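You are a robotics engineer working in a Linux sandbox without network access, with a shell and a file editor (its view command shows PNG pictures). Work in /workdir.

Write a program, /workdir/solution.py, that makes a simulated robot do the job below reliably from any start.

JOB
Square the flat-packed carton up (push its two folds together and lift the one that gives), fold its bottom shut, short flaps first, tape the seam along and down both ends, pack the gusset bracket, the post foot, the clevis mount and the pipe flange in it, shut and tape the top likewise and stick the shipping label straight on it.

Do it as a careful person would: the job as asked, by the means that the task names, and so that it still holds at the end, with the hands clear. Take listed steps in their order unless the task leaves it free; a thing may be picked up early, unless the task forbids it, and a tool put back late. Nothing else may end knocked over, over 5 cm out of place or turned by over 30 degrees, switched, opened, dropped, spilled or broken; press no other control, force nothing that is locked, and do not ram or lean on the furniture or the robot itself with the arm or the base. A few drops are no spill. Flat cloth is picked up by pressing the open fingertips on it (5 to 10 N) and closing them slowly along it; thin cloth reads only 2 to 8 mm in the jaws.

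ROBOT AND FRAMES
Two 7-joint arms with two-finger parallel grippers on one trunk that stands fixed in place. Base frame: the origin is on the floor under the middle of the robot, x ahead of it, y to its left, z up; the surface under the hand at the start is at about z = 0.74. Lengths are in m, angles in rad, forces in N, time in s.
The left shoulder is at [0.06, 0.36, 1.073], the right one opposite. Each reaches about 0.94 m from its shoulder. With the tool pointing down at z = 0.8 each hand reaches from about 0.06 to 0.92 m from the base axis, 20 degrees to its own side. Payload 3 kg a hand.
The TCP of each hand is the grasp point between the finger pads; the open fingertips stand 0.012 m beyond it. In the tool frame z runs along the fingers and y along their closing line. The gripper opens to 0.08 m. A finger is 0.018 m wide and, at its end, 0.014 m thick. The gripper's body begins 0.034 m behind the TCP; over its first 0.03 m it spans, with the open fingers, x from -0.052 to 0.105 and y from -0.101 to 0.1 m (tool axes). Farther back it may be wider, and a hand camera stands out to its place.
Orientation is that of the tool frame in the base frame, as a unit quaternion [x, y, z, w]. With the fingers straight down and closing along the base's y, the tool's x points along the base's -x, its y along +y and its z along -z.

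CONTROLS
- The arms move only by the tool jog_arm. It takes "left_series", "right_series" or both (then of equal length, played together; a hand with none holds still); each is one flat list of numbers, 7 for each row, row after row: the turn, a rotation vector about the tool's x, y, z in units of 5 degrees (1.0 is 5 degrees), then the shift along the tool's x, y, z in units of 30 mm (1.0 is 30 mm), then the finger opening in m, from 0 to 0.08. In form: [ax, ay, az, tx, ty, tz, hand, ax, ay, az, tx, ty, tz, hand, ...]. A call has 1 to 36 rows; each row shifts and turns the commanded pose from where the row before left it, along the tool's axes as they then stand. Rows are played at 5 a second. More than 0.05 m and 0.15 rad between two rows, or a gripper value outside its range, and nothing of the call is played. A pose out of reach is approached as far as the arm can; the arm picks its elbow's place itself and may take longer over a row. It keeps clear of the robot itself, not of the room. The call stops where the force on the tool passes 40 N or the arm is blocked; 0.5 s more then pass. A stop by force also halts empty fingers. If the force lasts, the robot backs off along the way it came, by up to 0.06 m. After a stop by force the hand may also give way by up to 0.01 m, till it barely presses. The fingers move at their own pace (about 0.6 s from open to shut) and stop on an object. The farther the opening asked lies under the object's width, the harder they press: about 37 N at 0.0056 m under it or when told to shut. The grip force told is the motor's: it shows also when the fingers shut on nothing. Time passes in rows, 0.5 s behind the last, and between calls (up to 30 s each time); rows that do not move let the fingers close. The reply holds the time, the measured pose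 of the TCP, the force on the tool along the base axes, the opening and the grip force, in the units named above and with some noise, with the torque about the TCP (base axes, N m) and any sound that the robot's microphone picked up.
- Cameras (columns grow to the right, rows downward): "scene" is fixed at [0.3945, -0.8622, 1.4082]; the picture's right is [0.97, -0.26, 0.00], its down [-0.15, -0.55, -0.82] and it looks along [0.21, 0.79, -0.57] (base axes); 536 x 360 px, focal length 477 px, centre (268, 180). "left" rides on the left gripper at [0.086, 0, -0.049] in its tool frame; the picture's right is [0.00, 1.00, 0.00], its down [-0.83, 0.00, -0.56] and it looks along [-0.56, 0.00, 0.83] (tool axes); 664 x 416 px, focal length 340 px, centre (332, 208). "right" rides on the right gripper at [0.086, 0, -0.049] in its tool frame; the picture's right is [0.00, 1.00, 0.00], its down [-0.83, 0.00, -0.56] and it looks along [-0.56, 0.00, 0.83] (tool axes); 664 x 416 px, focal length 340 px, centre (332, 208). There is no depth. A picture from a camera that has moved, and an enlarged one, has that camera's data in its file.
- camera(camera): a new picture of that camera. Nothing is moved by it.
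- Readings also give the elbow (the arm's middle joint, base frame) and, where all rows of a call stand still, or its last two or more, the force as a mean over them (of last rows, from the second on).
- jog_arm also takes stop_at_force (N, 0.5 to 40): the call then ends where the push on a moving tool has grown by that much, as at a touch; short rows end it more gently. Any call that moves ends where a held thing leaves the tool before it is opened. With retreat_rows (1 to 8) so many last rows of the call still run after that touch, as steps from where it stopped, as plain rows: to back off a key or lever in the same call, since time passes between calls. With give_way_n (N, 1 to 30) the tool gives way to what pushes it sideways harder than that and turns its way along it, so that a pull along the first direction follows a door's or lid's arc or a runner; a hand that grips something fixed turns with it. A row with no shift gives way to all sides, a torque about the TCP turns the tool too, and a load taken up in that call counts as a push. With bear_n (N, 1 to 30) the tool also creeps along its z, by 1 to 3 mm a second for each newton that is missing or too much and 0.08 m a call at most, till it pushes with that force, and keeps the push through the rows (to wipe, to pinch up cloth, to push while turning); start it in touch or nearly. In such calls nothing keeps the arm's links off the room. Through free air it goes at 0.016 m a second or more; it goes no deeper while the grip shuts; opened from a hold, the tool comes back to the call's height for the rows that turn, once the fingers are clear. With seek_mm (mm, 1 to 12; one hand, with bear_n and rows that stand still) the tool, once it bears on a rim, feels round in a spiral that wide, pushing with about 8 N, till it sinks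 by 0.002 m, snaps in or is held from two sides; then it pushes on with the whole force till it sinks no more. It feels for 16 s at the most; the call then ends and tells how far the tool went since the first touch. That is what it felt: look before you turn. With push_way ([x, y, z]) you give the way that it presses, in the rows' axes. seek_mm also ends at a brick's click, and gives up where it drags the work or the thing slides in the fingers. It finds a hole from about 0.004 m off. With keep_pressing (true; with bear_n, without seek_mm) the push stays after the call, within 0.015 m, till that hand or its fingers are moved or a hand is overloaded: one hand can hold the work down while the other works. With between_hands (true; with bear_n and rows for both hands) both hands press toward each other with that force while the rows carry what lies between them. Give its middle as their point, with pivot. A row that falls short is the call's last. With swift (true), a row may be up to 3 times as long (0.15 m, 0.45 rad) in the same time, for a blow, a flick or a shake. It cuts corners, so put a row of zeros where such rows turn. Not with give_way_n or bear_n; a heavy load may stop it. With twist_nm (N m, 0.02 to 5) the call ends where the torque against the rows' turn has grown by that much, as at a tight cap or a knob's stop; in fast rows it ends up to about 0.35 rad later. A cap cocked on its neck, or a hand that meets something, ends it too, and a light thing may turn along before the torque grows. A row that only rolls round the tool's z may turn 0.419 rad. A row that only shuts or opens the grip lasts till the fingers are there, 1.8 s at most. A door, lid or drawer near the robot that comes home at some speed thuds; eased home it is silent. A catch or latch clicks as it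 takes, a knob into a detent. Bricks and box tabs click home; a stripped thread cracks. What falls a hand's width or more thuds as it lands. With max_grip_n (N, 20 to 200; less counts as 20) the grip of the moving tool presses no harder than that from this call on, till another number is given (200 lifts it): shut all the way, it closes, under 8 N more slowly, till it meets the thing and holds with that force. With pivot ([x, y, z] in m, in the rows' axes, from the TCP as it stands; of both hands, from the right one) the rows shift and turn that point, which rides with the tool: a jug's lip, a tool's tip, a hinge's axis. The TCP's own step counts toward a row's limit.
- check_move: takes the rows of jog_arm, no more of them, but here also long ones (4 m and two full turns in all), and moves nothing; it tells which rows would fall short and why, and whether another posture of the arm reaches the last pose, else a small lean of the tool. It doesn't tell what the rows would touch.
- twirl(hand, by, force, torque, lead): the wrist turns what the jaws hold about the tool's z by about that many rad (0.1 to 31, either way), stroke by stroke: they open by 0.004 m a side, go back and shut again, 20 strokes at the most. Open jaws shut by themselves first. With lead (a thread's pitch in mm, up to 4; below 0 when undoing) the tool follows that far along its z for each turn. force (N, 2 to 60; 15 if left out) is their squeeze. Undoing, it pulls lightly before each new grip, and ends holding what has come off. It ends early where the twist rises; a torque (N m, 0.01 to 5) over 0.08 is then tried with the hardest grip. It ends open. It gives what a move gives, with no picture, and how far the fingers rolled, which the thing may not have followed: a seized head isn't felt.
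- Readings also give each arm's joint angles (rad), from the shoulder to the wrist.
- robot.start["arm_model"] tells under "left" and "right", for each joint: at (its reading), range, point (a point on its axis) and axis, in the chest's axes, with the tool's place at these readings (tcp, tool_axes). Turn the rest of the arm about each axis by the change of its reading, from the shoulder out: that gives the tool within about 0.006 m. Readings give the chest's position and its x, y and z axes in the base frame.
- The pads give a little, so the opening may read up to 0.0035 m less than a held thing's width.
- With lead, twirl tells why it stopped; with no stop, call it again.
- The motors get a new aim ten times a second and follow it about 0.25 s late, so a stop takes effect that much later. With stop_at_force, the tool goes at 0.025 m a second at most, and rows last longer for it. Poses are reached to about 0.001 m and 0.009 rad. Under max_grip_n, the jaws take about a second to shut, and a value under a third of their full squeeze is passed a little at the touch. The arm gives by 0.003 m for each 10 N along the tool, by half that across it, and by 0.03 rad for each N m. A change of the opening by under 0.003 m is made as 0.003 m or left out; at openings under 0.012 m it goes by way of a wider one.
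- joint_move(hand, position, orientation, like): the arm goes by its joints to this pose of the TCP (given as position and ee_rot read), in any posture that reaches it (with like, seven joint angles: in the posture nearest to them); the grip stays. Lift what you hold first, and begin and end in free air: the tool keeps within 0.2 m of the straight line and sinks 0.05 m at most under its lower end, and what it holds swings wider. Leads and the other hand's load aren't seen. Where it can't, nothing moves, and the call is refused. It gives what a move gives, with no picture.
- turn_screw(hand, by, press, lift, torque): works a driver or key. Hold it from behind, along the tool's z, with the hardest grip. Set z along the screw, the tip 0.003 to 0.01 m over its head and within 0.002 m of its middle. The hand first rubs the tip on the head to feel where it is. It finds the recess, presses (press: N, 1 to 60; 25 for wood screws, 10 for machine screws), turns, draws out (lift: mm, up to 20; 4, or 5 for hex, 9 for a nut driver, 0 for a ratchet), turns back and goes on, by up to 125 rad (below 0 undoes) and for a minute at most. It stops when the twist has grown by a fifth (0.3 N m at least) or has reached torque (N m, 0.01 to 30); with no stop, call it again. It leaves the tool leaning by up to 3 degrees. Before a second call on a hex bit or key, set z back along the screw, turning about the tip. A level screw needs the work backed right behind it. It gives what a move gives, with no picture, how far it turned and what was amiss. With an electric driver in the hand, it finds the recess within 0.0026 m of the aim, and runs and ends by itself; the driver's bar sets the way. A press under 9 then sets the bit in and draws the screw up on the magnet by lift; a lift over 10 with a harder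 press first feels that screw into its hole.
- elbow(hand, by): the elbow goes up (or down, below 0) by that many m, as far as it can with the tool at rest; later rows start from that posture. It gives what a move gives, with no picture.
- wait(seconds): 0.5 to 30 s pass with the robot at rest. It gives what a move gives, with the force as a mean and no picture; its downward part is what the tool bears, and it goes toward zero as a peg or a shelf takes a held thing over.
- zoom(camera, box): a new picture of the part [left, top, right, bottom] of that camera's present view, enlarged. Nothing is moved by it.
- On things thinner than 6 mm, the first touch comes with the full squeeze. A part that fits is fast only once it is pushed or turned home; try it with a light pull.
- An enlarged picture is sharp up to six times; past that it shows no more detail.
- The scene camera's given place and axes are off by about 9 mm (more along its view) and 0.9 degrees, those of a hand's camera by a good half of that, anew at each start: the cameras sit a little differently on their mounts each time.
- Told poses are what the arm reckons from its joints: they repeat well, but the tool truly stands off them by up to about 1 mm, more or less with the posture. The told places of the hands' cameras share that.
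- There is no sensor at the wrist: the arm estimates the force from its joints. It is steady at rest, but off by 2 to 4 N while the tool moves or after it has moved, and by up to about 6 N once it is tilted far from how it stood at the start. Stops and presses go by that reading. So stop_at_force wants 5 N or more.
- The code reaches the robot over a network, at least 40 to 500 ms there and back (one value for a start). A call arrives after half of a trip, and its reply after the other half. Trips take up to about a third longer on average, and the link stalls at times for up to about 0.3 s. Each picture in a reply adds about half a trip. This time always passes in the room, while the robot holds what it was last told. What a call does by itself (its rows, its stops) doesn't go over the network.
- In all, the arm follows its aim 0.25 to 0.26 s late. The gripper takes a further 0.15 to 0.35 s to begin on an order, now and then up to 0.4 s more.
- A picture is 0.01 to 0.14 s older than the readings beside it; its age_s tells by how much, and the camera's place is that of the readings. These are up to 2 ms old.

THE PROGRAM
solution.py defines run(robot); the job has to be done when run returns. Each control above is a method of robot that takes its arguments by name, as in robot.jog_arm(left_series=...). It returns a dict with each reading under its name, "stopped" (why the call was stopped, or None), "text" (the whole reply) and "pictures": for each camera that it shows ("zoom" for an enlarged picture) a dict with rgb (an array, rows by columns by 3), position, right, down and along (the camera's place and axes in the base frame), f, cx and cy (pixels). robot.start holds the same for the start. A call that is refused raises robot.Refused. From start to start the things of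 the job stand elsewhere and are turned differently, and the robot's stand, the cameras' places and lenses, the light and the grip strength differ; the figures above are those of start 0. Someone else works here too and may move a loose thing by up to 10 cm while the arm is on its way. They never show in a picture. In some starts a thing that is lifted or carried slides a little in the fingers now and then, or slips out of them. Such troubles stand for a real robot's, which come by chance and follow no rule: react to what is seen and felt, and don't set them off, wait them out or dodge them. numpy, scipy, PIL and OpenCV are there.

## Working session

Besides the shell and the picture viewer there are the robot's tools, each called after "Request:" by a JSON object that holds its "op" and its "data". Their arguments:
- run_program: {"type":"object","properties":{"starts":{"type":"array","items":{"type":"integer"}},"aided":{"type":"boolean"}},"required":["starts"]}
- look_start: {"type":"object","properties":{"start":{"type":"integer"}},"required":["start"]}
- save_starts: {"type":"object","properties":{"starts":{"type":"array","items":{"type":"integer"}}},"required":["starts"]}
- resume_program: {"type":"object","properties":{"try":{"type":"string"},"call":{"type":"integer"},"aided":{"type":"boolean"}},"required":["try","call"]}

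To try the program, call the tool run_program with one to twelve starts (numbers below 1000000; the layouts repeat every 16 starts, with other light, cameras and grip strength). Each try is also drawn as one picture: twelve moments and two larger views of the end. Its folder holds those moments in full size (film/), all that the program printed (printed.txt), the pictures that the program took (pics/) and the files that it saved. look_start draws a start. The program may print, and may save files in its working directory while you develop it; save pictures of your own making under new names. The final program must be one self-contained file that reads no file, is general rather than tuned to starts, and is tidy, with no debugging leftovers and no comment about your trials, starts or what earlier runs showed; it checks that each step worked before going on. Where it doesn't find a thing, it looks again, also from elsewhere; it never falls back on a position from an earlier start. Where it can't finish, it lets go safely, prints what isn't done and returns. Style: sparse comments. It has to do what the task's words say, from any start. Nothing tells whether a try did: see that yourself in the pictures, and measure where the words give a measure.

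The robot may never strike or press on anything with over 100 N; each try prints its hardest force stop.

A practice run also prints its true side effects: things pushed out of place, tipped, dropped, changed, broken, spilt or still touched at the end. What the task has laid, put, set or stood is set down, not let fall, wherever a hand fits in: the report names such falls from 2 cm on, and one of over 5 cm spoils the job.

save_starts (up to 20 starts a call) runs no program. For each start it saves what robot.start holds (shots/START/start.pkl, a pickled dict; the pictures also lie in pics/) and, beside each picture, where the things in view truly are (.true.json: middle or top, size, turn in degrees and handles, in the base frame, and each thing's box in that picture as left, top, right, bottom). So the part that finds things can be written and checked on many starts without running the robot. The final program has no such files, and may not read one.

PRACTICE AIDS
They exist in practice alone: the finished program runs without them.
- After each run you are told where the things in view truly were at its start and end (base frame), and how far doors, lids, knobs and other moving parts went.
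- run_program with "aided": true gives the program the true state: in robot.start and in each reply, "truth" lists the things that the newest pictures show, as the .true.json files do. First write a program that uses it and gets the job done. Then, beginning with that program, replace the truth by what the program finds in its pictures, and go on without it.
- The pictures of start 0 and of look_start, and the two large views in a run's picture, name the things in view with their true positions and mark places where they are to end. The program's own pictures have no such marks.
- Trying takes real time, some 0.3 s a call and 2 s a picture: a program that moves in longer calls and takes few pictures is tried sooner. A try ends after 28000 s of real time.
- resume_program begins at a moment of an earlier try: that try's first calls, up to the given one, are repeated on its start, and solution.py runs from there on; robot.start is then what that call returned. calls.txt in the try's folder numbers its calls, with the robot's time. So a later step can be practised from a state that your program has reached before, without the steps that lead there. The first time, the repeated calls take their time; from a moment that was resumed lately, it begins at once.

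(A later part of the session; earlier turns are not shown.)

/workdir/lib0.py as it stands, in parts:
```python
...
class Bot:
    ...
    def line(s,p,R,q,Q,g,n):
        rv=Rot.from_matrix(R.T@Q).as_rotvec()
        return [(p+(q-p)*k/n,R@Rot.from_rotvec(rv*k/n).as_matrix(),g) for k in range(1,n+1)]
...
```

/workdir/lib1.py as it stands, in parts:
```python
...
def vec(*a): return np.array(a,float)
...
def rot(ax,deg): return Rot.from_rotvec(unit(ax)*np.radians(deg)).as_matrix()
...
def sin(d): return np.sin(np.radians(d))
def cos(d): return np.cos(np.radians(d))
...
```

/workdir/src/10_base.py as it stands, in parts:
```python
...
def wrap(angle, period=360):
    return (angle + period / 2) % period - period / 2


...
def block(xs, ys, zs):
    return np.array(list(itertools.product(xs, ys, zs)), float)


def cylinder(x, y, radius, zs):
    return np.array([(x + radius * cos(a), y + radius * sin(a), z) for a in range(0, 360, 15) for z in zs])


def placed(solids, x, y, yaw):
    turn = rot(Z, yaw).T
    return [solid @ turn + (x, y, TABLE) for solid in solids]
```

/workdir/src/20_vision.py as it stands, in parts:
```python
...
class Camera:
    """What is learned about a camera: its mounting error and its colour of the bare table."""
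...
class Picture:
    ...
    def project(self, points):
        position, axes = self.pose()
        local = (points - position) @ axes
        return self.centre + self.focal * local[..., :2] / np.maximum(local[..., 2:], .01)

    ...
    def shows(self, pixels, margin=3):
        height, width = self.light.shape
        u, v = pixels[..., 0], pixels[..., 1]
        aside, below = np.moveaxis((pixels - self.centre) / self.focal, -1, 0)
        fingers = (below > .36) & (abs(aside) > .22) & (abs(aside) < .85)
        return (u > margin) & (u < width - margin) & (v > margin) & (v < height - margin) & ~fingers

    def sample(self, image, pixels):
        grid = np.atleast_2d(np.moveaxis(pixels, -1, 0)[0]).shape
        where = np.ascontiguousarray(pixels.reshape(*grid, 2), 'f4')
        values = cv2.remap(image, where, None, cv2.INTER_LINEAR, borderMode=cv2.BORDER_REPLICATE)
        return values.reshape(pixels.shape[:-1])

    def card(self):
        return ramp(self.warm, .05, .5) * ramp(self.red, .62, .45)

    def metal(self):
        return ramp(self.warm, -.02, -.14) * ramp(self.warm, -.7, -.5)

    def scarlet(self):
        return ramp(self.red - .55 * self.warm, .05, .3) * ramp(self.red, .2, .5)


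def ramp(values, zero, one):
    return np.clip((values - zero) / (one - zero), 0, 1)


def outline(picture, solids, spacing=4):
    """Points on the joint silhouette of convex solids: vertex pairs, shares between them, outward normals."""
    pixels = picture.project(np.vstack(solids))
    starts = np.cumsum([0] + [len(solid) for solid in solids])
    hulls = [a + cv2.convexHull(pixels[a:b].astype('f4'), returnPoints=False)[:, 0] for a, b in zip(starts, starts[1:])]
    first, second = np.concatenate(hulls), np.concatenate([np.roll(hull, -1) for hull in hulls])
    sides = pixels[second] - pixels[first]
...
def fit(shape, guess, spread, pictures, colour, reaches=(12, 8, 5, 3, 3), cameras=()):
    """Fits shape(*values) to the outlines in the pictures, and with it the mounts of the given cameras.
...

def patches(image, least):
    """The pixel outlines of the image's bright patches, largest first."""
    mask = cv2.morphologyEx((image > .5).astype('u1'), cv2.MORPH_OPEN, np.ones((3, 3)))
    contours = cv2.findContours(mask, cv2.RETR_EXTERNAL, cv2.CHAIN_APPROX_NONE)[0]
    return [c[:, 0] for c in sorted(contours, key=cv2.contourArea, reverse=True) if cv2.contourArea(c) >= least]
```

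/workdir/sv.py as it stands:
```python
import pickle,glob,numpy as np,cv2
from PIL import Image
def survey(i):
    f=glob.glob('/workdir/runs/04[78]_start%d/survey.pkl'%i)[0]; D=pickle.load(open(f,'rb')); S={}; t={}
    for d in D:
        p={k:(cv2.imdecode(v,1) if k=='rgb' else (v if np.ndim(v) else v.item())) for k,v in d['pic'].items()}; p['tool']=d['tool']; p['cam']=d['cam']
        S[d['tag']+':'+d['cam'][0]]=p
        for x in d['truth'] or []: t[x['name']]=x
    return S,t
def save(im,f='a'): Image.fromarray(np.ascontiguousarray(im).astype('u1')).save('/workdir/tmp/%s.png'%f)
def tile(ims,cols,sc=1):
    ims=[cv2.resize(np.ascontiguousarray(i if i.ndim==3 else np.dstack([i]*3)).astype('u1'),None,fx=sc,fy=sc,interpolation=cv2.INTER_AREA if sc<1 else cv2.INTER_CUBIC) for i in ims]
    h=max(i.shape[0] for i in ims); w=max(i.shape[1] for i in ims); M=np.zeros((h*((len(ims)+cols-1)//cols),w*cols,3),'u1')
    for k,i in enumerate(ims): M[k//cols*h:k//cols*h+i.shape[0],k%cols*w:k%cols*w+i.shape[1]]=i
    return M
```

View /workdir/tmp/a.png

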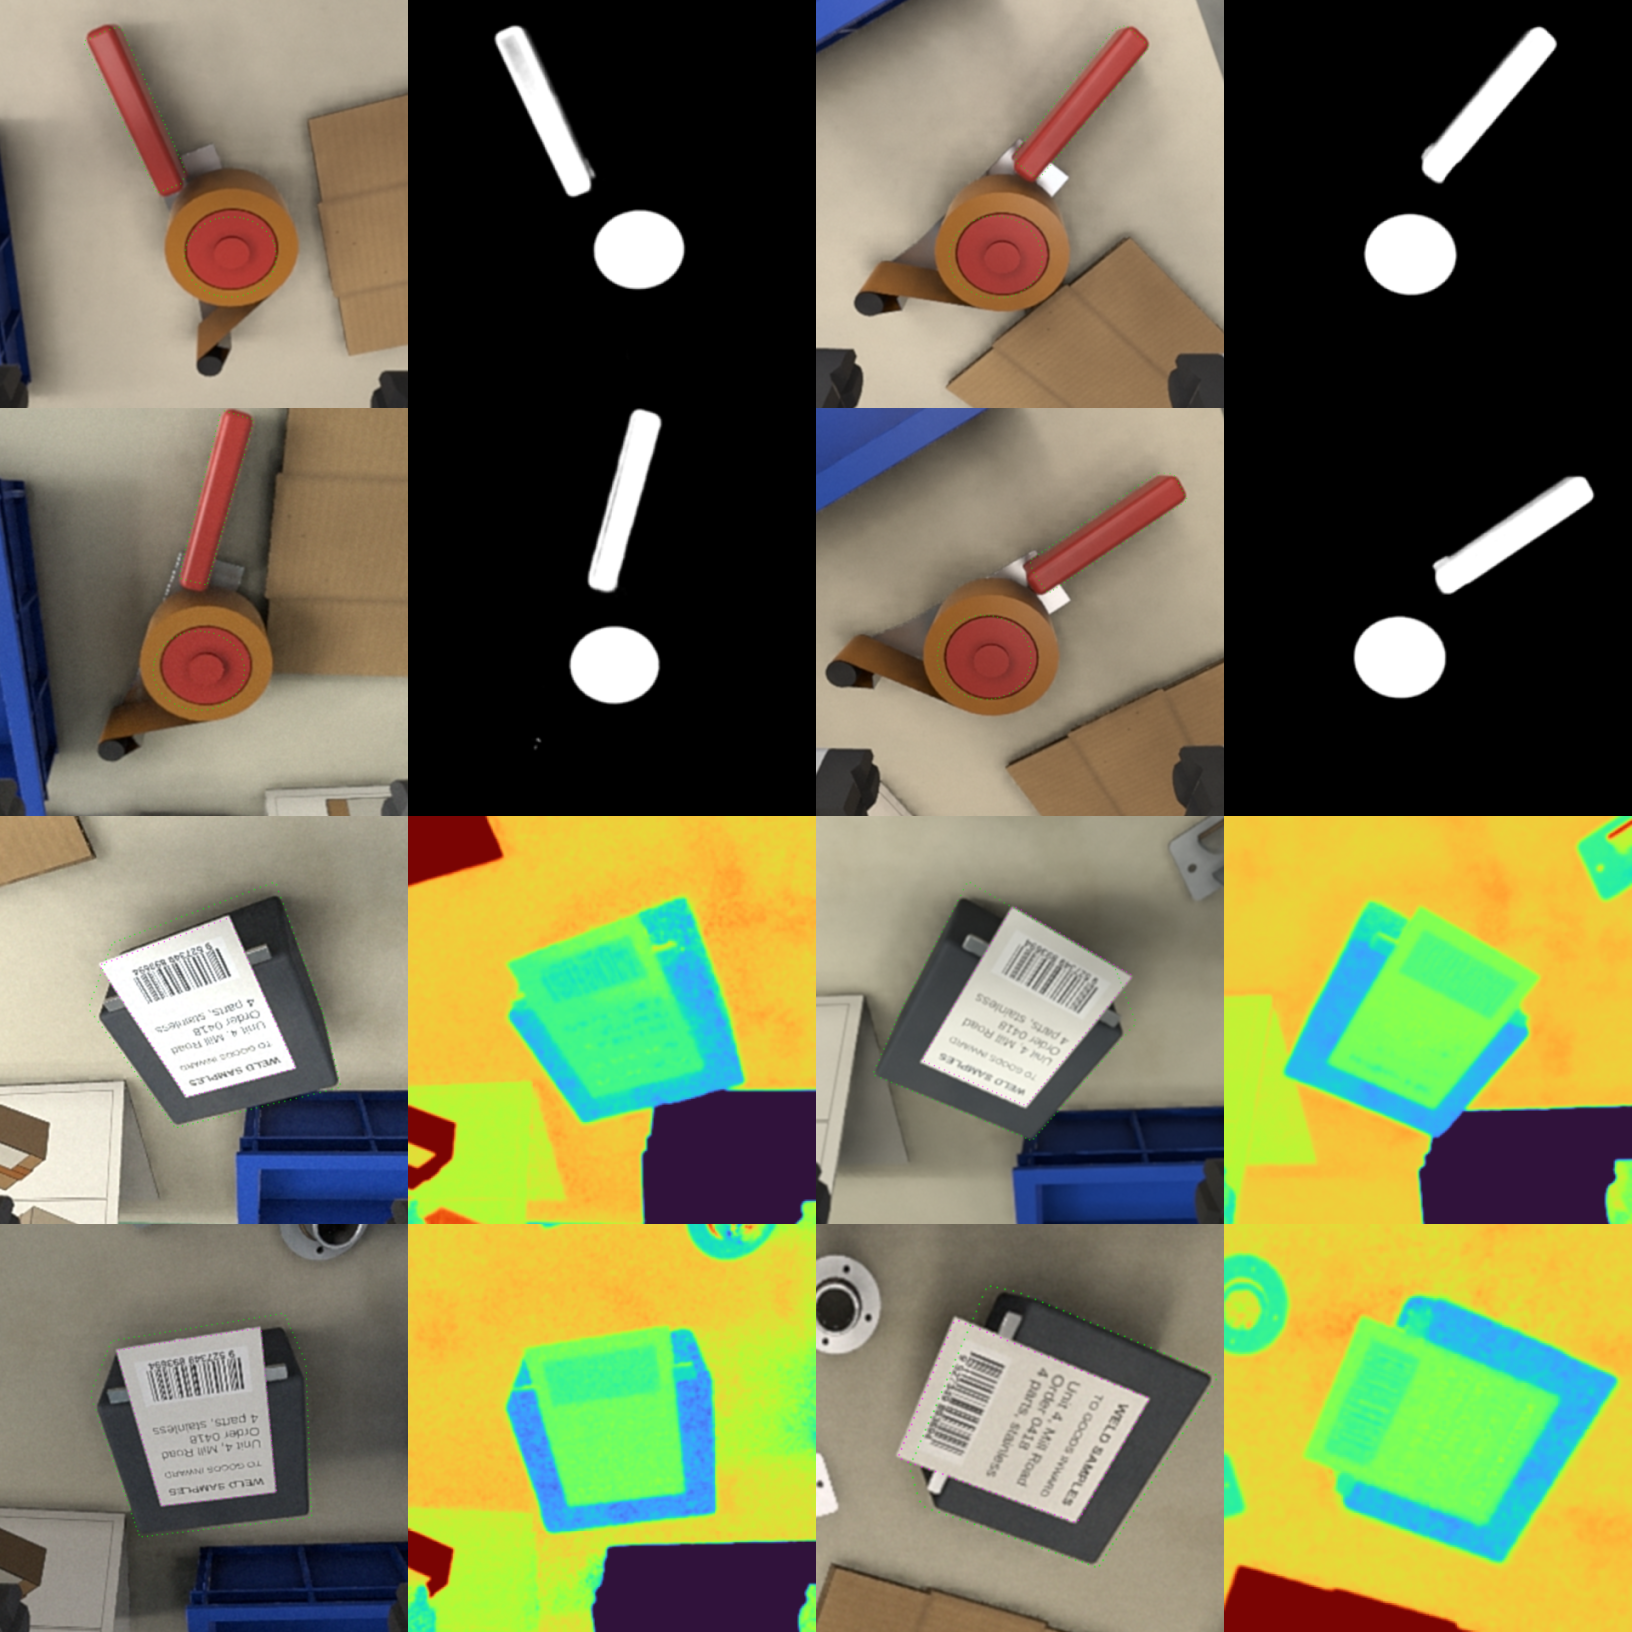

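```bash
cd /workdir
python3 - <<'E'
s=open('/workdir/src/20_vision.py').read()
s=s[:s.index("def patches")]
s=s.replace('''    def scarlet(self):
        return ramp(self.red - .55 * self.warm, .05, .3) * ramp(self.red, .2, .5)
''','''    def scarlet(self):
        return ramp(self.red - .55 * self.warm, .05, .3) * ramp(self.red, .2, .5)

    def blue(self):
        return ramp(self.warm, -.6, -.9)

    def bare(self):
        return ramp(abs(self.warm), .13, .04)

    def paper(self):
        light = cv2.morphologyEx(self.light, cv2.MORPH_CLOSE, np.ones((5, 5)))
        usual = np.median(self.light[abs(self.warm) < .04])
        return ramp(self.warm, -.01, -.09) * ramp(light - usual, -.8, -.1)
''')
s=s.replace("fingers = (below > .36) & (abs(aside) > .22) & (abs(aside) < .85)","fingers = (below > .33) & (abs(aside) > .25) & (abs(aside) < .85)")
s+='''CELL = .003
MAP = np.stack(np.meshgrid(np.arange(.2, 1.1, CELL), np.arange(-.9, .6, CELL), indexing='ij'), -1)


def cell(points):
    index = np.round((points[..., :2] - MAP[0, 0]) / CELL).astype(int)
    return np.clip(index[..., 0], 0, MAP.shape[0] - 1), np.clip(index[..., 1], 0, MAP.shape[1] - 1)


def from_above(pictures, colour, z):
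    """The pictures' colour laid on the level z; NaN where a picture doesn't show it."""
    layers = []
    for picture in pictures:
        pixels = picture.project(np.dstack([MAP, np.full(MAP.shape[:2], z)]))
        layers.append(np.ma.masked_where(~picture.shows(pixels), picture.sample(colour(picture), pixels)))
    return np.ma.array(layers)


def stencil(solids, origin, shape):
    mask = np.zeros(shape, 'u1')
    for solid in solids:
        corners = np.round((solid[:, 1::-1] - origin[::-1]) / CELL * 8).astype('i4')
        cv2.fillConvexPoly(mask, cv2.convexHull(corners), 1, shift=3)
    return mask


def search(pictures, colour, solids, z, yaws, count):
    """The likeliest places (x, y, yaw) of a flat outline on the level z."""
    view = from_above(pictures, colour, z).mean(axis=0).filled(0).astype('f4')
    half = int(max(np.linalg.norm(solid[:, :2], axis=1).max() for solid in solids) / CELL) + 5
    scores = []
    for yaw in yaws:
        mask = stencil(placed(solids, 0, 0, yaw), -vec(half, half) * CELL, (2 * half + 1,) * 2)
        inner, outer = mask - cv2.erode(mask, np.ones((7, 7))), cv2.dilate(mask, np.ones((7, 7))) - mask
        scores.append(cv2.filter2D(view, -1, inner / inner.sum() - outer / outer.sum()))
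    best, places = np.max(scores, axis=0), []
    for _ in range(count):
        spot = np.unravel_index(best.argmax(), best.shape)
        if best[spot] < .25:
            break
        places.append(vec(*MAP[spot], yaws[np.argmax([score[spot] for score in scores])]))
        best[np.linalg.norm(MAP - MAP[spot], axis=2) < .04] = 0
    return places
'''
open('/workdir/src/20_vision.py','w').write(s)
E
cat > src/25_things.py <<'E'


# ---------------------------------------------------------------- the things and how they are found

LONG, SHORT, BOARD, HALF_WALL, FLAP = .21, .15, .0036, .0505, .075
NEAR, FAR, FRONT, BACK = 180, 0, -90, 90
SIDES = (NEAR, FAR, FRONT, BACK)
STRAIGHT, SHUT = (0, 0, 0, 0), (90, 90, 90, 90)


def carton_solids(corner, upper, lower):
    """Walls and flaps round the tube's middle; a flap's angle is 0 in line with its wall and 90 when shut."""
    slant, solids = vec(cos(corner), sin(corner), 0), []
    walls = ((-LONG / 2 * X, -slant, SHORT), (LONG / 2 * X, slant, SHORT),
             (-SHORT / 2 * slant, X, LONG), (SHORT / 2 * slant, -X, LONG))
    for (middle, along, length), top, bottom in zip(walls, upper, lower):
        axes = np.array([along, np.cross(along, Z), Z])
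        hinge = HALF_WALL - (BOARD if length == SHORT else 0)
        solids.append(block((-length / 2, length / 2), (0, BOARD), (-hinge, hinge)) @ axes + middle)
        flap = block((BOARD - length / 2, length / 2 - BOARD), (-BOARD / 2, BOARD / 2), (0, FLAP))
        for end, angle in ((1, top), (-1, bottom)):
            solids.append((flap @ rot(X, -angle) + (0, BOARD / 2, hinge)) * (1, 1, end) @ axes + middle)
    return solids


def lying_carton(x, y, yaw, corner=2.):
    """(x, y) is the left fold; yaw points from it to the right fold."""
    along = vec(cos(yaw), sin(yaw), 0)
    middle = vec(x, y, TABLE + BOARD + SHORT / 2 * sin(corner)) + along * (LONG + SHORT * cos(corner)) / 2
    return [solid @ np.array([along, Z, np.cross(along, Z)]) + middle
            for solid in carton_solids(corner, STRAIGHT, STRAIGHT)]


def plate(length, width, height):
    x, y = length / 2, width / 2
    return np.vstack([block((-x, x), (.002 - y, y - .002), (0, height)), block((.002 - x, x - .002), (-y, y), (0, height))])


def lug(y):
    rim = [(.015 * cos(a), .023 + .015 * sin(a)) for a in range(0, 181, 30)] + [(.015, 0), (-.015, 0)]
    return np.array([(x, y + side, z) for x, z in rim for side in (-.002, .002)])


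class Kind:
    """A sort of part: its solids, the turn after which it looks the same, and where and how wide it is gripped."""

    def __init__(self, solids, period, grip, width):
        self.solids, self.period, self.grip, self.width = solids, period, vec(*grip), width


PARTS = {
    'post foot': Kind([plate(.07, .05, .004), block((-.014, .014), (-.014, .014), (0, .038))],
                      180, (0, 0, .038), .028),
    'gusset bracket': Kind([plate(.06, .048, .003), block((-.03, -.027), (-.024, .024), (0, .038)),
                            np.vstack([block((-.027, .02), (-.0015, .0015), [0]), (-.027, 0, .034)])],
                           360, (-.0285, 0, .038), .048),
    'clevis mount': Kind([plate(.064, .044, .004), lug(-.012), lug(.012)], 180, (0, 0, .035), .028),
    'pipe flange': Kind([cylinder(0, 0, .027, (0, .004)), cylinder(0, 0, .0133, (0, .036))], 0, (0, 0, .036), .027),
}
GUN_HANDLE = np.vstack([block((-.148, -.032), (-.028, -.006), (.016, .042)),
                        block((-.148, -.032), (-.024, -.01), (.012, .046)),
                        block((-.151, -.029), (-.024, -.01), (.016, .042))])
GUN_RED = [GUN_HANDLE, cylinder(.04, .006, .038, (.055, .056))]
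GUN = [GUN_HANDLE, cylinder(.04, .006, .055, (0, .058)), block((-.045, .04), (-.035, .03), (0, .01)),
       np.vstack([cylinder(.145, -.055, .013, (0, .058)), block([.05], (-.045, .04), (0, .058))])]
LABEL = [block((-.057, .057), (-.038, .038), (.0748, .075))]
FEEDER = [block((-.033, .085), (-.06, .06), (0, .075))] + LABEL


def refit(solids, place, pictures, colour, reaches=(10, 6, 4, 3, 3), turns=True):
    return fit(lambda *pose: placed(solids, *pose), place, (.02, .02, 20 * turns), pictures, colour, reaches)


def best_of(results, least):
    """The best fit's values, or None where none is good enough."""
    values, found = max(results, key=lambda result: result[1], default=(None, 0))
    return values if found >= least else None


def find_flat_carton(pictures):
    sheet = [block((0, LONG + SHORT), (-.125, .125), [0])]
    places = search(pictures, Picture.card, sheet, TABLE + .008, range(-177, 0, 3), 2)
    return best_of([fit(lying_carton, place, (.02, .02, 5), pictures, Picture.card) for place in places], .35)


def find_gun(pictures):
    places = search(pictures, Picture.scarlet, GUN_RED, TABLE + .048, range(-180, 180, 4), 2)
    return best_of([refit(GUN_RED, place, pictures, Picture.scarlet) for place in places], .6)


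def find_label(pictures):
    places = search(pictures, Picture.paper, LABEL, TABLE + .075, range(-90, 90, 5), 4)
    return best_of([refit(LABEL, place, pictures, Picture.paper) for place in places], .75)


def find_parts(pictures, names, on_table):
    """Where the named parts stand; every metal patch on the table is tried as each of them."""
    tried = []
    for x, y, _ in search(pictures, Picture.metal, [cylinder(0, 0, .031, [0])], TABLE + .006, [0], 12):
        for name in names if on_table(x, y) else ():
            kind = PARTS[name]
            rough = [refit(kind.solids, (x, y, yaw), pictures, Picture.metal, (12, 7, 4), kind.period > 0)
                     for yaw in range(0, kind.period or 1, 30)]
            tried.append((name, *refit(kind.solids, best_of(rough, 0), pictures, Picture.metal, (4, 3, 3), kind.period > 0)))
    found = {}
    for name, place, share in sorted(tried, key=lambda trial: -trial[2]):
        if share > .7 and name not in found and all(np.hypot(*(place - p)[:2]) > .035 for p in found.values()):
            found[name] = place
    return found


def find_edge(pictures):
    """The x of the table's front edge."""
    bare = from_above(pictures, Picture.bare, TABLE).min(axis=0).filled(0)[:, abs(MAP[0, :, 1] + .15) < .5]
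    share = bare.mean(axis=1)
    return MAP[4 + np.argmax(share[5:] - share[:-5]) - 1, 0, 0]
E
cat > dv.py <<'E'
import sys; sys.path.insert(0,'/workdir')
from sv import *
import time,glob
for f in sorted(glob.glob('/workdir/src/[12]*.py')): exec(open(f).read())
np.set_printoptions(suppress=True,linewidth=200)
def draw(p,solids,col=(255,0,255),im=None,sc=1):
    im=cv2.resize(p.rgb,None,fx=sc,fy=sc,interpolation=cv2.INTER_CUBIC) if im is None else im; a,b,s,n=outline(p,solids,3); V=np.vstack(solids)
    for u,v in (p.project(V[a]+(V[b]-V[a])*s)+.5)*sc-.5: cv2.circle(im,(int(round(u)),int(round(v))),1 if sc>1 else 0,col,-1)
    return im
def prep(i):
    S,t=survey(i); cams={'l':Camera(),'r':Camera()}
    P={k:Picture(v,cams[k[-1]]) for k,v in S.items() if k[-1]!='s'}
    c=find_flat_carton([P['over:l'],P['over:r']])
    c,q=fit(lying_carton,c,[.02,.02,5],[P[k] for k in P if k[:-2] in('over','c0','c1')],Picture.card,(14,10,6,4,3,3),list(cams.values()))
    return P,t,c,q
E
cat > tmp/v6.py <<'E'
exec(open('/workdir/dv.py').read())
def err(v,g,per=360,off=0): return None if v is None else np.r_[(v[:2]-g['centre'][:2])*1000,wrap(v[2]-g['yaw']-off,per) if per else 0].round(1)
for i in range(16):
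    t0=time.time(); P,t,c,q=prep(i); t1=time.time()
    L=[P[k] for k in ('over:l','side:l') if k in P]
    e=find_edge([P[k] for k in P if k[:-2] in('over','c0','c1')]); g=find_gun([P['over:r'],P['c0:r']]); l=find_label(L); t2=time.time()
    F=find_parts(L,list(PARTS),lambda x,y:x>e); t3=time.time()
    print(i,round(q,2),round(e,3),'gun','red tape gun' in t and err(g,t['red tape gun']),'label',err(l,t['shipping label'],360,90),*[err(F.get(n),t[n],PARTS[n].period) for n in PARTS],np.diff([t0,t1,t2,t3]).round(1))
E
python3 tmp/v6.py
```

```text
0 1.0 0.404 gun [-3.1  4.3  1.3] label None [ 0.2 -0.1  0. ] [-0.3  1.6 -0.7] None None [0.7 0.7 0.8]
1 0.97 0.395 gun [-4.8  2.8  2.4] label None [ 0.3  1.3 -0.1] [-0.8  0.8 -0.9] [-0.3  0.2  0.4] [0.2 1.5 0. ] [0.8 0.7 0.9]Traceback (most recent call last):
  File "/workdir/tmp/v6.py", line 4, in <module>
    t0=time.time(); P,t,c,q=prep(i); t1=time.time()
                            ~~~~^^^
  File "<string>", line 14, in prep
  File "<string>", line 120, in fit
TypeError: object of type 'NoneType' has no len()
```

```bash
cd /workdir; cat > tmp/v7.py <<'E'
exec(open('/workdir/dv.py').read())
S,t=survey(2); cams={'l':Camera(),'r':Camera()}
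P={k:Picture(v,cams[k[-1]]) for k,v in S.items() if k[-1]!='s'}
pics=[P['over:l'],P['over:r']]; sheet = [block((0, LONG + SHORT), (-.125, .125), [0])]
places = search(pics, Picture.card, sheet, TABLE + .008, range(-177, 0, 3), 2); print(places,[fit(lying_carton, place, (.02, .02, 5), pics, Picture.card) for place in places])
P,t,c,q=prep(0); L=[P['over:l'],P['side:l']]
places = search(L, Picture.paper, LABEL, TABLE + .075, range(-90, 90, 5), 4); print([(p,refit(LABEL, p, L, Picture.paper)) for p in places])
print(search(L, Picture.metal, [cylinder(0, 0, .031, [0])], TABLE + .006, [0], 12))
g=t['red tape gun']; gs=placed(GUN_RED,*g['centre'][:2],g['yaw']); p=P['g0:r']
save(tile([L[0].paper()*255,L[1].paper()*255,L[0].metal()*255,L[1].metal()*255,draw(p,gs,(0,255,0),np.dstack([(p.scarlet()*255).astype('u1')]*3)),L[0].rgb],3))
E
python3 tmp/v7.py
```

```text
[] []
[(array([0.701, 0.06 , 0.   ]), (array([ 0.70163121,  0.05985537, -0.03573193]), np.float64(0.6544117647058824))), (array([  0.89 ,   0.594, -15.   ]), (array([  0.88879705,   0.5943449 , -15.83530367]), np.float64(0.07692307692307693))), (array([ 0.698,  0.513, 20.   ]), (array([ 0.698,  0.513, 20.   ]), np.float64(0.0))), (array([ 0.848,  0.588, 15.   ]), (array([ 0.848,  0.588, 15.   ]), np.float64(0.0)))]
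[array([0.455, 0.174, 0.   ]), array([ 0.371, -0.267,  0.   ]), array([ 0.479, -0.108,  0.   ]), array([0.464, 0.054, 0.   ]), array([0.566, 0.156, 0.   ]), array([0.395, 0.477, 0.   ]), array([0.704, 0.09 , 0.   ]), array([0.794, 0.513, 0.   ]), array([ 0.371, -0.183,  0.   ]), array([ 0.371, -0.225,  0.   ]), array([0.26 , 0.288, 0.   ]), array([0.494, 0.474, 0.   ])]
```

View /workdir/tmp/a.png

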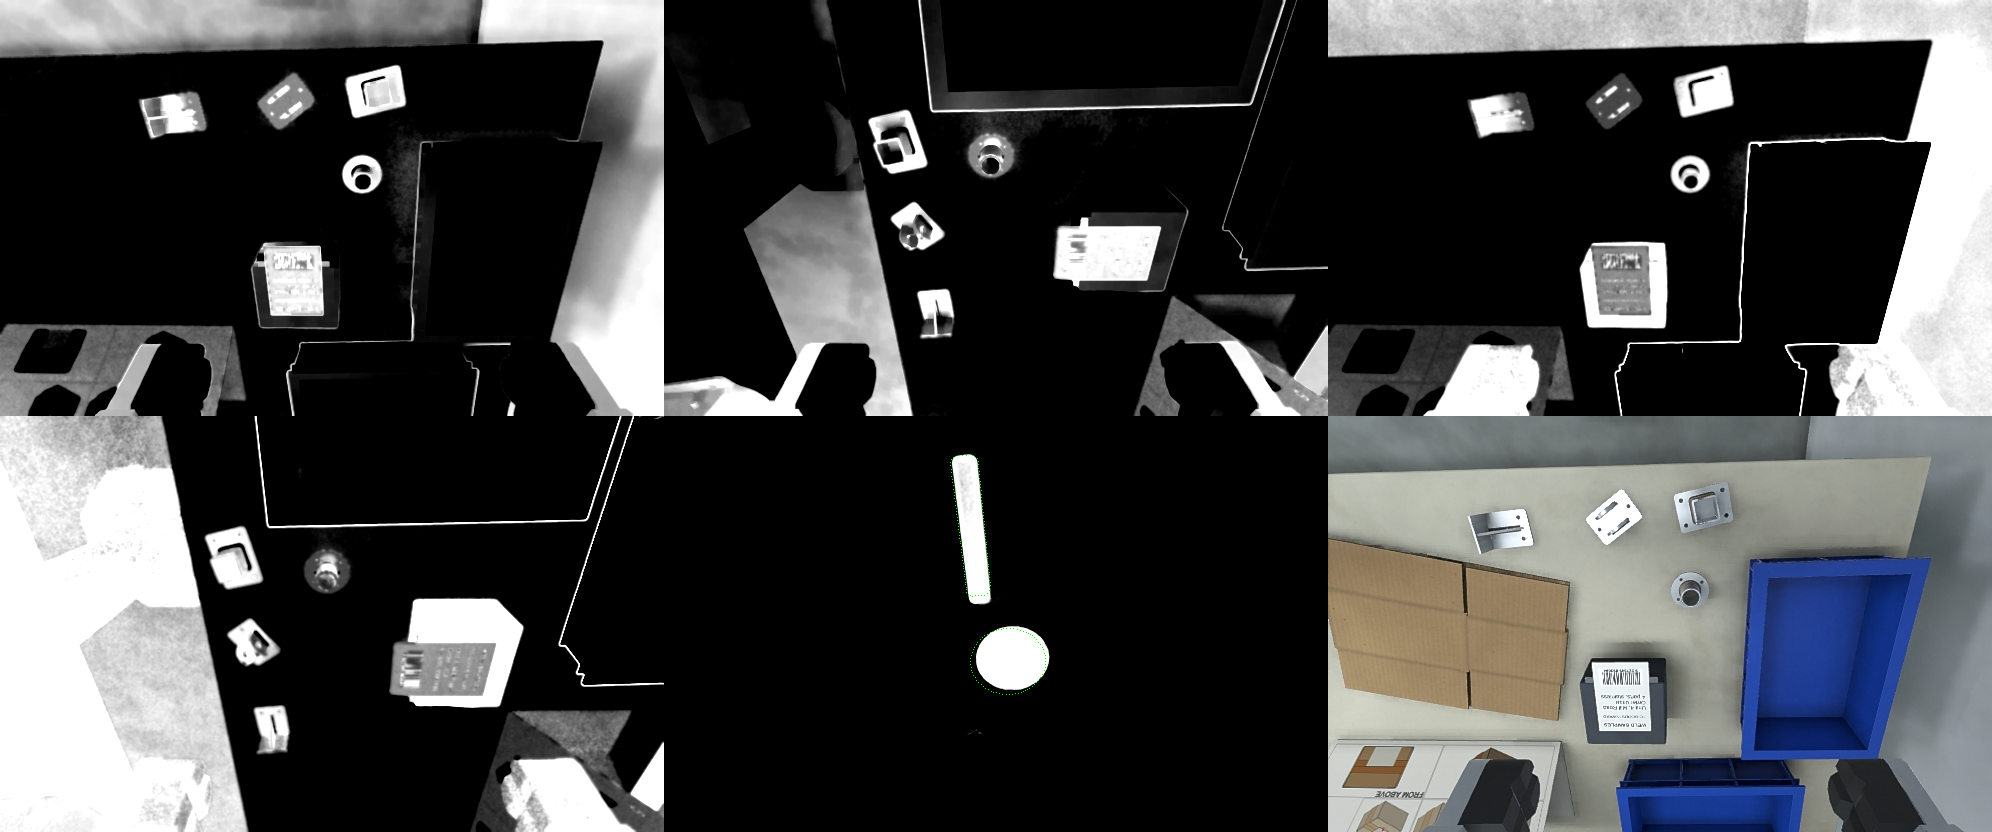

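```bash
cd /workdir; cat > tmp/v7.py <<'E'
exec(open('/workdir/dv.py').read())
for i in range(16):
    S,t=survey(i); out=[]
    for k in ('over:l','over:r','c0:l','c0:r'):
        p=Picture(S[k],Camera()); 
        # table pixels by geometry
        f=t['flat-packed carton']; m=p.card()>.7
        out+=[round(p.camera.tint[0],2),round(float(np.median(p.warm[m])),2) if m.any() else None,int(np.percentile(p.rgb[abs(p.warm)<.03].min(1),99))]
    print(i,out)
S,t=survey(2); save(tile([S['over:l']['rgb'],S['over:r']['rgb']]+[Picture(S[k],Camera()).card()*255 for k in ('over:l','over:r')],2))
E
python3 tmp/v7.py
```

```text
0 [0.05, 0.37, 195, 0.07, 0.38, 180, 0.06, 0.38, 180, 0.08, 0.38, 175]
1 [0.22, 0.38, 151, 0.15, 0.39, 142, 0.22, 0.39, 148, 0.15, 0.39, 135]
2 [0.04, 0.37, 209, 0.14, 0.38, 188, 0.04, 0.38, 197, 0.14, 0.38, 185]
3 [0.11, 0.37, 234, 0.05, 0.38, 236, 0.11, 0.37, 223, 0.06, 0.38, 236]
4 [0.18, 0.37, 191, 0.18, 0.37, 207, 0.18, 0.38, 187, 0.18, 0.38, 190]
5 [0.22, 0.38, 166, 0.2, 0.39, 177, 0.23, 0.39, 174, 0.2, 0.39, 165]
6 [0.13, 0.38, 182, 0.15, 0.39, 158, 0.14, 0.38, 184, 0.15, 0.38, 174]
7 [0.1, 0.37, 201, 0.2, 0.38, 186, 0.11, 0.37, 202, 0.2, 0.38, 167]
8 [0.15, 0.37, 225, 0.17, 0.38, 185, 0.15, 0.38, 217, 0.17, 0.38, 173]
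9 [0.2, 0.37, 209, 0.22, 0.38, 190, 0.2, 0.38, 196, 0.22, 0.38, 189]
10 [0.14, 0.38, 171, 0.18, 0.39, 154, 0.15, 0.38, 171, 0.18, 0.39, 138]
11 [0.17, 0.38, 183, 0.19, 0.39, 185, 0.18, 0.38, 187, 0.2, 0.38, 192]
12 [0.06, 0.37, 212, 0.1, 0.38, 189, 0.06, 0.38, 202, 0.1, 0.38, 200]
13 [0.1, 0.38, 158, 0.18, 0.39, 149, 0.1, 0.38, 165, 0.19, 0.39, 133]
14 [0.17, 0.38, 205, 0.21, 0.39, 187, 0.17, 0.38, 201, 0.21, 0.39, 163]
15 [0.15, 0.38, 141, 0.15, 0.39, 132, 0.15, 0.38, 149, 0.16, 0.38, 118]
```

```bash
cd /workdir; python3 - <<'E'
s=open('/workdir/src/20_vision.py').read()
s=s.replace("return ramp(self.warm, .05, .5) * ramp(self.red, .62, .45)","return ramp(self.warm, 0, .4) * ramp(self.red, .55, .4)")
s=s.replace("        return ramp(self.warm, -.02, -.14) * ramp(self.warm, -.7, -.5)","        return np.maximum(ramp(self.warm, 0, -.12) * ramp(self.warm, -.7, -.5), self.glare())")
s=s.replace("    def scarlet(self):","    def glare(self):\n        return ramp(self.rgb.min(axis=2).astype('f4'), 240, 252)\n\n    def scarlet(self):")
s=s.replace("""        light = cv2.morphologyEx(self.light, cv2.MORPH_CLOSE, np.ones((5, 5)))
        usual = np.median(self.light[abs(self.warm) < .04])
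        return ramp(self.warm, -.01, -.09) * ramp(light - usual, -.8, -.1)""","""        usual = np.median(self.light[abs(self.warm) < .04])
        return np.maximum(ramp(self.warm, -.01, -.08) * ramp(self.light - usual, -.7, -.1), self.glare())""")
s=s.replace("""    half = int(max(np.linalg.norm(solid[:, :2], axis=1).max() for solid in solids) / CELL) + 5
""","""    radius = int(max(np.linalg.norm(solid[:, :2], axis=1).max() for solid in solids) / CELL)
    rim = 3 + radius // 20
    half, brush = radius + rim + 2, np.ones((2 * rim + 1,) * 2)
""").replace("mask - cv2.erode(mask, np.ones((7, 7))), cv2.dilate(mask, np.ones((7, 7))) - mask","mask - cv2.erode(mask, brush), cv2.dilate(mask, brush) - mask")
open('/workdir/src/20_vision.py','w').write(s)
E
cat > tmp/v8.py <<'E'
exec(open('/workdir/dv.py').read())
E=[];F=[]
for i in range(16):
    P,t,c,q=prep(i)
    if 'red tape gun' not in t: continue
    g=t['red tape gun']; c=g['centre']; pics=[P[k] for k in ('g0:r','g1:r','c2:r')]
    def gun(a,hx,hy,r,hz,x0,x1,w,z0,z1): return placed([np.vstack([block((x0+.002,x1-.002),(-.017-w,-.017+w),(z0+.004,z1-.004)),block((x0+.002,x1-.002),(-.013-w,-.021+w),(z0,z1)),block((x0,x1),(-.013-w,-.021+w),(z0+.004,z1-.004))]),cylinder(hx,hy,r,(hz-.001,hz))],c[0],c[1],a)
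    v,q=fit(gun,[g['yaw'],.038,.008,.038,.056,-.15,-.026,.011,.012,.046],[2,.01,.01,.01,.01,.01,.01,.001,.01,.01],pics,Picture.scarlet); E.append(np.r_[v[0]-g['yaw'],v[1:]*1000,q])
    dark=lambda p:ramp(p.light-np.median(p.light),-.6,-1.1)*ramp(p.warm,.4,.1)
    w,q=fit(lambda x,y,r,z:placed([cylinder(x,y,r,(z-.0005,z))],c[0],c[1],v[0]),[.145,-.055,.011,.055],[.01,.01,.003,.005],pics[:2],dark,(6,4,3,3)); F.append(np.r_[w*1000,q])
print(np.mean(E,0).round(1),np.std(E,0).round(1),np.median(F,0).round(1),np.std(F,0).round(1),sep='\n')
P,t,c,q=prep(14); g=t['red tape gun']; ims=[]
for k in ('g0:r','g1:r'):
    p=P[k]; xs=np.arange(-.05,.18,.00025); ys=np.arange(.08,-.09,-.00025); Xx,Yy=np.meshgrid(xs,ys)
    W=np.dstack([Xx,Yy,Xx*0+.054])@rot(Z,g['yaw']).T+(*g['centre'][:2],TABLE); uv=p.project(W).astype('f4'); im=cv2.remap(p.rgb,uv,None,cv2.INTER_CUBIC)
    for x in np.arange(-.04,.18,.02): cv2.line(im,(int((x+.05)/.00025),0),(int((x+.05)/.00025),700),(0,255,255),1); cv2.putText(im,'%d'%round(x*1000),(int((x+.05)/.00025)+2,14),0,.5,(0,0,255))
    for y in np.arange(-.08,.08,.02): cv2.line(im,(0,int((.08-y)/.00025)),(950,int((.08-y)/.00025)),(0,255,255),1); cv2.putText(im,'%d'%round(y*1000),(2,int((.08-y)/.00025)),0,.5,(0,0,255))
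    ims.append(im)
save(tile(ims,2))
E
python3 tmp/v8.py
```

```text
Traceback (most recent call last):
  File "/workdir/tmp/v8.py", line 4, in <module>
    P,t,c,q=prep(i)
            ~~~~^^^
  File "<string>", line 14, in prep
  File "<string>", line 122, in fit
TypeError: object of type 'NoneType' has no len()
```

View /workdir/tmp/a.png

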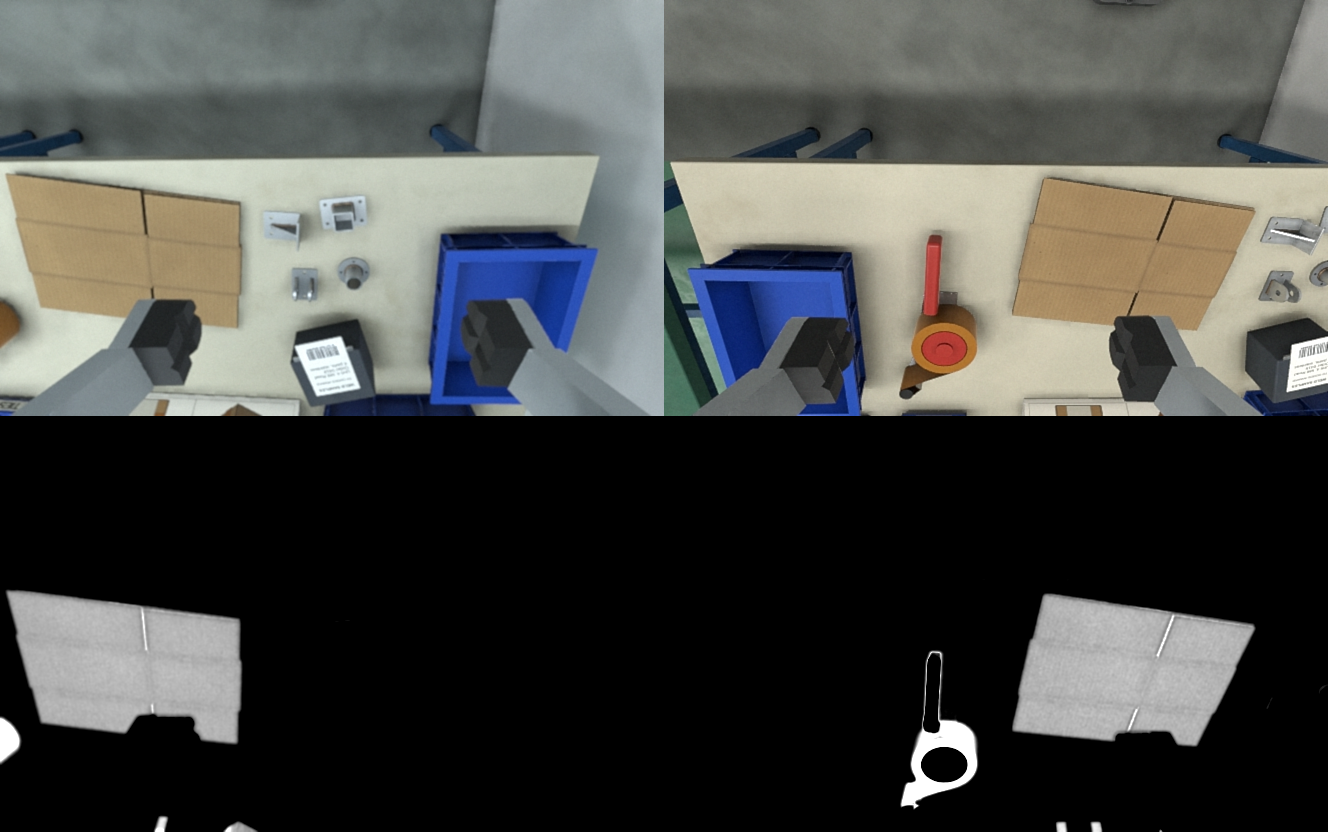

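```bash
cd /workdir; cat > tmp/v7.py <<'E'
exec(open('/workdir/dv.py').read())
for i in range(16):
    S,t=survey(i); pics=[Picture(S[k],Camera()) for k in ('over:l','over:r')]; sheet = [block((0, LONG + SHORT), (-.125, .125), [0])]
    places = search(pics, Picture.card, sheet, TABLE + .008, range(-177, 0, 3), 2); print(i,np.round(places,3).tolist(),[(np.round(a,3),round(b,2)) for a,b in (fit(lying_carton, place, (.02, .02, 5), pics, Picture.card) for place in places)])
E
python3 tmp/v7.py
```

```text
0 [[0.674, -0.036, -102.0], [0.713, -0.045, -111.0]] [(array([   0.678,   -0.038, -102.248]), np.float64(0.52)), (array([   0.679,   -0.038, -102.389]), np.float64(0.49))]
1 [[0.704, 0.057, -108.0], [0.743, 0.045, -117.0]] [(array([   0.703,    0.057, -107.79 ]), np.float64(0.69)), (array([   0.703,    0.057, -107.823]), np.float64(0.68))]
2 [[0.728, -0.039, -96.0], [0.767, -0.048, -105.0]] [(array([  0.732,  -0.049, -96.424]), np.float64(0.33)), (array([   0.753,   -0.048, -103.695]), np.float64(0.19))]
3 [[0.686, -0.078, -90.0], [0.647, -0.087, -81.0]] [(array([  0.686,  -0.081, -90.333]), np.float64(0.6)), (array([  0.686,  -0.081, -90.298]), np.float64(0.59))]
4 [[0.641, -0.066, -90.0], [0.602, -0.075, -81.0]] [(array([  0.647,  -0.066, -90.522]), np.float64(0.45)), (array([  0.636,  -0.069, -89.86 ]), np.float64(0.32))]
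5 [[0.602, -0.063, -90.0], [0.644, -0.063, -99.0]] [(array([  0.6  ,  -0.059, -90.772]), np.float64(0.56)), (array([  0.611,  -0.062, -92.767]), np.float64(0.4))]
6 [[0.701, -0.153, -90.0], [0.74, -0.162, -99.0]] [(array([  0.703,  -0.155, -91.351]), np.float64(0.47)), (array([  0.709,  -0.151, -92.434]), np.float64(0.38))]
7 [[0.68, -0.087, -78.0], [0.641, -0.096, -69.0]] [(array([  0.68 ,  -0.089, -79.039]), np.float64(0.32)), (array([  0.659,  -0.084, -74.255]), np.float64(0.21))]
8 [[0.662, -0.084, -75.0], [0.623, -0.093, -66.0]] [(array([  0.662,  -0.085, -75.041]), np.float64(0.63)), (array([  0.661,  -0.081, -74.733]), np.float64(0.61))]
9 [[0.632, -0.066, -87.0], [0.674, -0.066, -96.0]] [(array([  0.636,  -0.068, -88.911]), np.float64(0.56)), (array([  0.636,  -0.068, -88.925]), np.float64(0.55))]
10 [[0.641, -0.075, -90.0], [0.602, -0.084, -81.0]] [(array([  0.641,  -0.078, -90.461]), np.float64(0.74)), (array([  0.641,  -0.078, -90.429]), np.float64(0.74))]
11 [[0.626, -0.111, -90.0], [0.587, -0.12, -81.0]] [(array([  0.63 ,  -0.109, -90.77 ]), np.float64(0.6)), (array([  0.619,  -0.11 , -88.868]), np.float64(0.41))]
12 [[0.473, 0.021, -78.0], [0.434, 0.012, -69.0]] [(array([  0.47 ,   0.018, -77.953]), np.float64(0.52)), (array([  0.47 ,   0.018, -77.935]), np.float64(0.54))]
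13 [[0.641, -0.042, -93.0], [0.68, -0.051, -102.0]] [(array([  0.646,  -0.044, -92.626]), np.float64(0.51)), (array([  0.646,  -0.044, -92.737]), np.float64(0.52))]
14 [[0.539, -0.015, -90.0], [0.5, -0.024, -81.0]] [(array([  0.538,  -0.019, -89.457]), np.float64(0.63)), (array([  0.538,  -0.019, -89.441]), np.float64(0.63))]
15 [[0.638, -0.06, -114.0], [0.671, -0.084, -123.0]] [(array([   0.637,   -0.064, -114.516]), np.float64(0.56)), (array([   0.643,   -0.066, -115.02 ]), np.float64(0.56))]
```

```bash
cd /workdir; python3 - <<'E'
s=open('/workdir/src/25_things.py').read()
s=s.replace('''def find_flat_carton(pictures):
    sheet = [block((0, LONG + SHORT), (-.125, .125), [0])]
    places = search(pictures, Picture.card, sheet, TABLE + .008, range(-177, 0, 3), 2)
    return best_of([fit(lying_carton, place, (.02, .02, 5), pictures, Picture.card) for place in places], .35)''','''def find_flat_carton(pictures, least=.7):
    sheet = [block((0, LONG + SHORT), (-.125, .125), [0])]
    places = search(pictures, Picture.card, sheet, TABLE + .008, range(-177, 0, 3), 1)
    return best_of([fit(lying_carton, place, (.02, .02, 5), pictures, Picture.card) for place in places], least)''')
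open('/workdir/src/25_things.py','w').write(s)
s=open('/workdir/src/20_vision.py').read()
s=s.replace("(below > .33) & (abs(aside) > .25) & (abs(aside) < .85)","(below > .27) & (abs(aside) > .3) & (abs(aside) < .9)")
open('/workdir/src/20_vision.py','w').write(s)
E
sed -i "s/find_flat_carton(\[P\['over:l'\],P\['over:r'\]\])/find_flat_carton([P['over:l'],P['over:r']],0)/" dv.py; python3 tmp/v8.py
```

```text
[   0.    36.6   10.3   36.7   52.9 -151.5  -22.5   10.1   16.4   46.3    0.9]
[0.4 1.1 0.9 0.3 0.9 1.7 1.1 0.5 5.2 3.2 0. ]
[140.8 -49.8  11.6  54.    0.9]
[1.  1.5 0.5 0.8 0.1]
```

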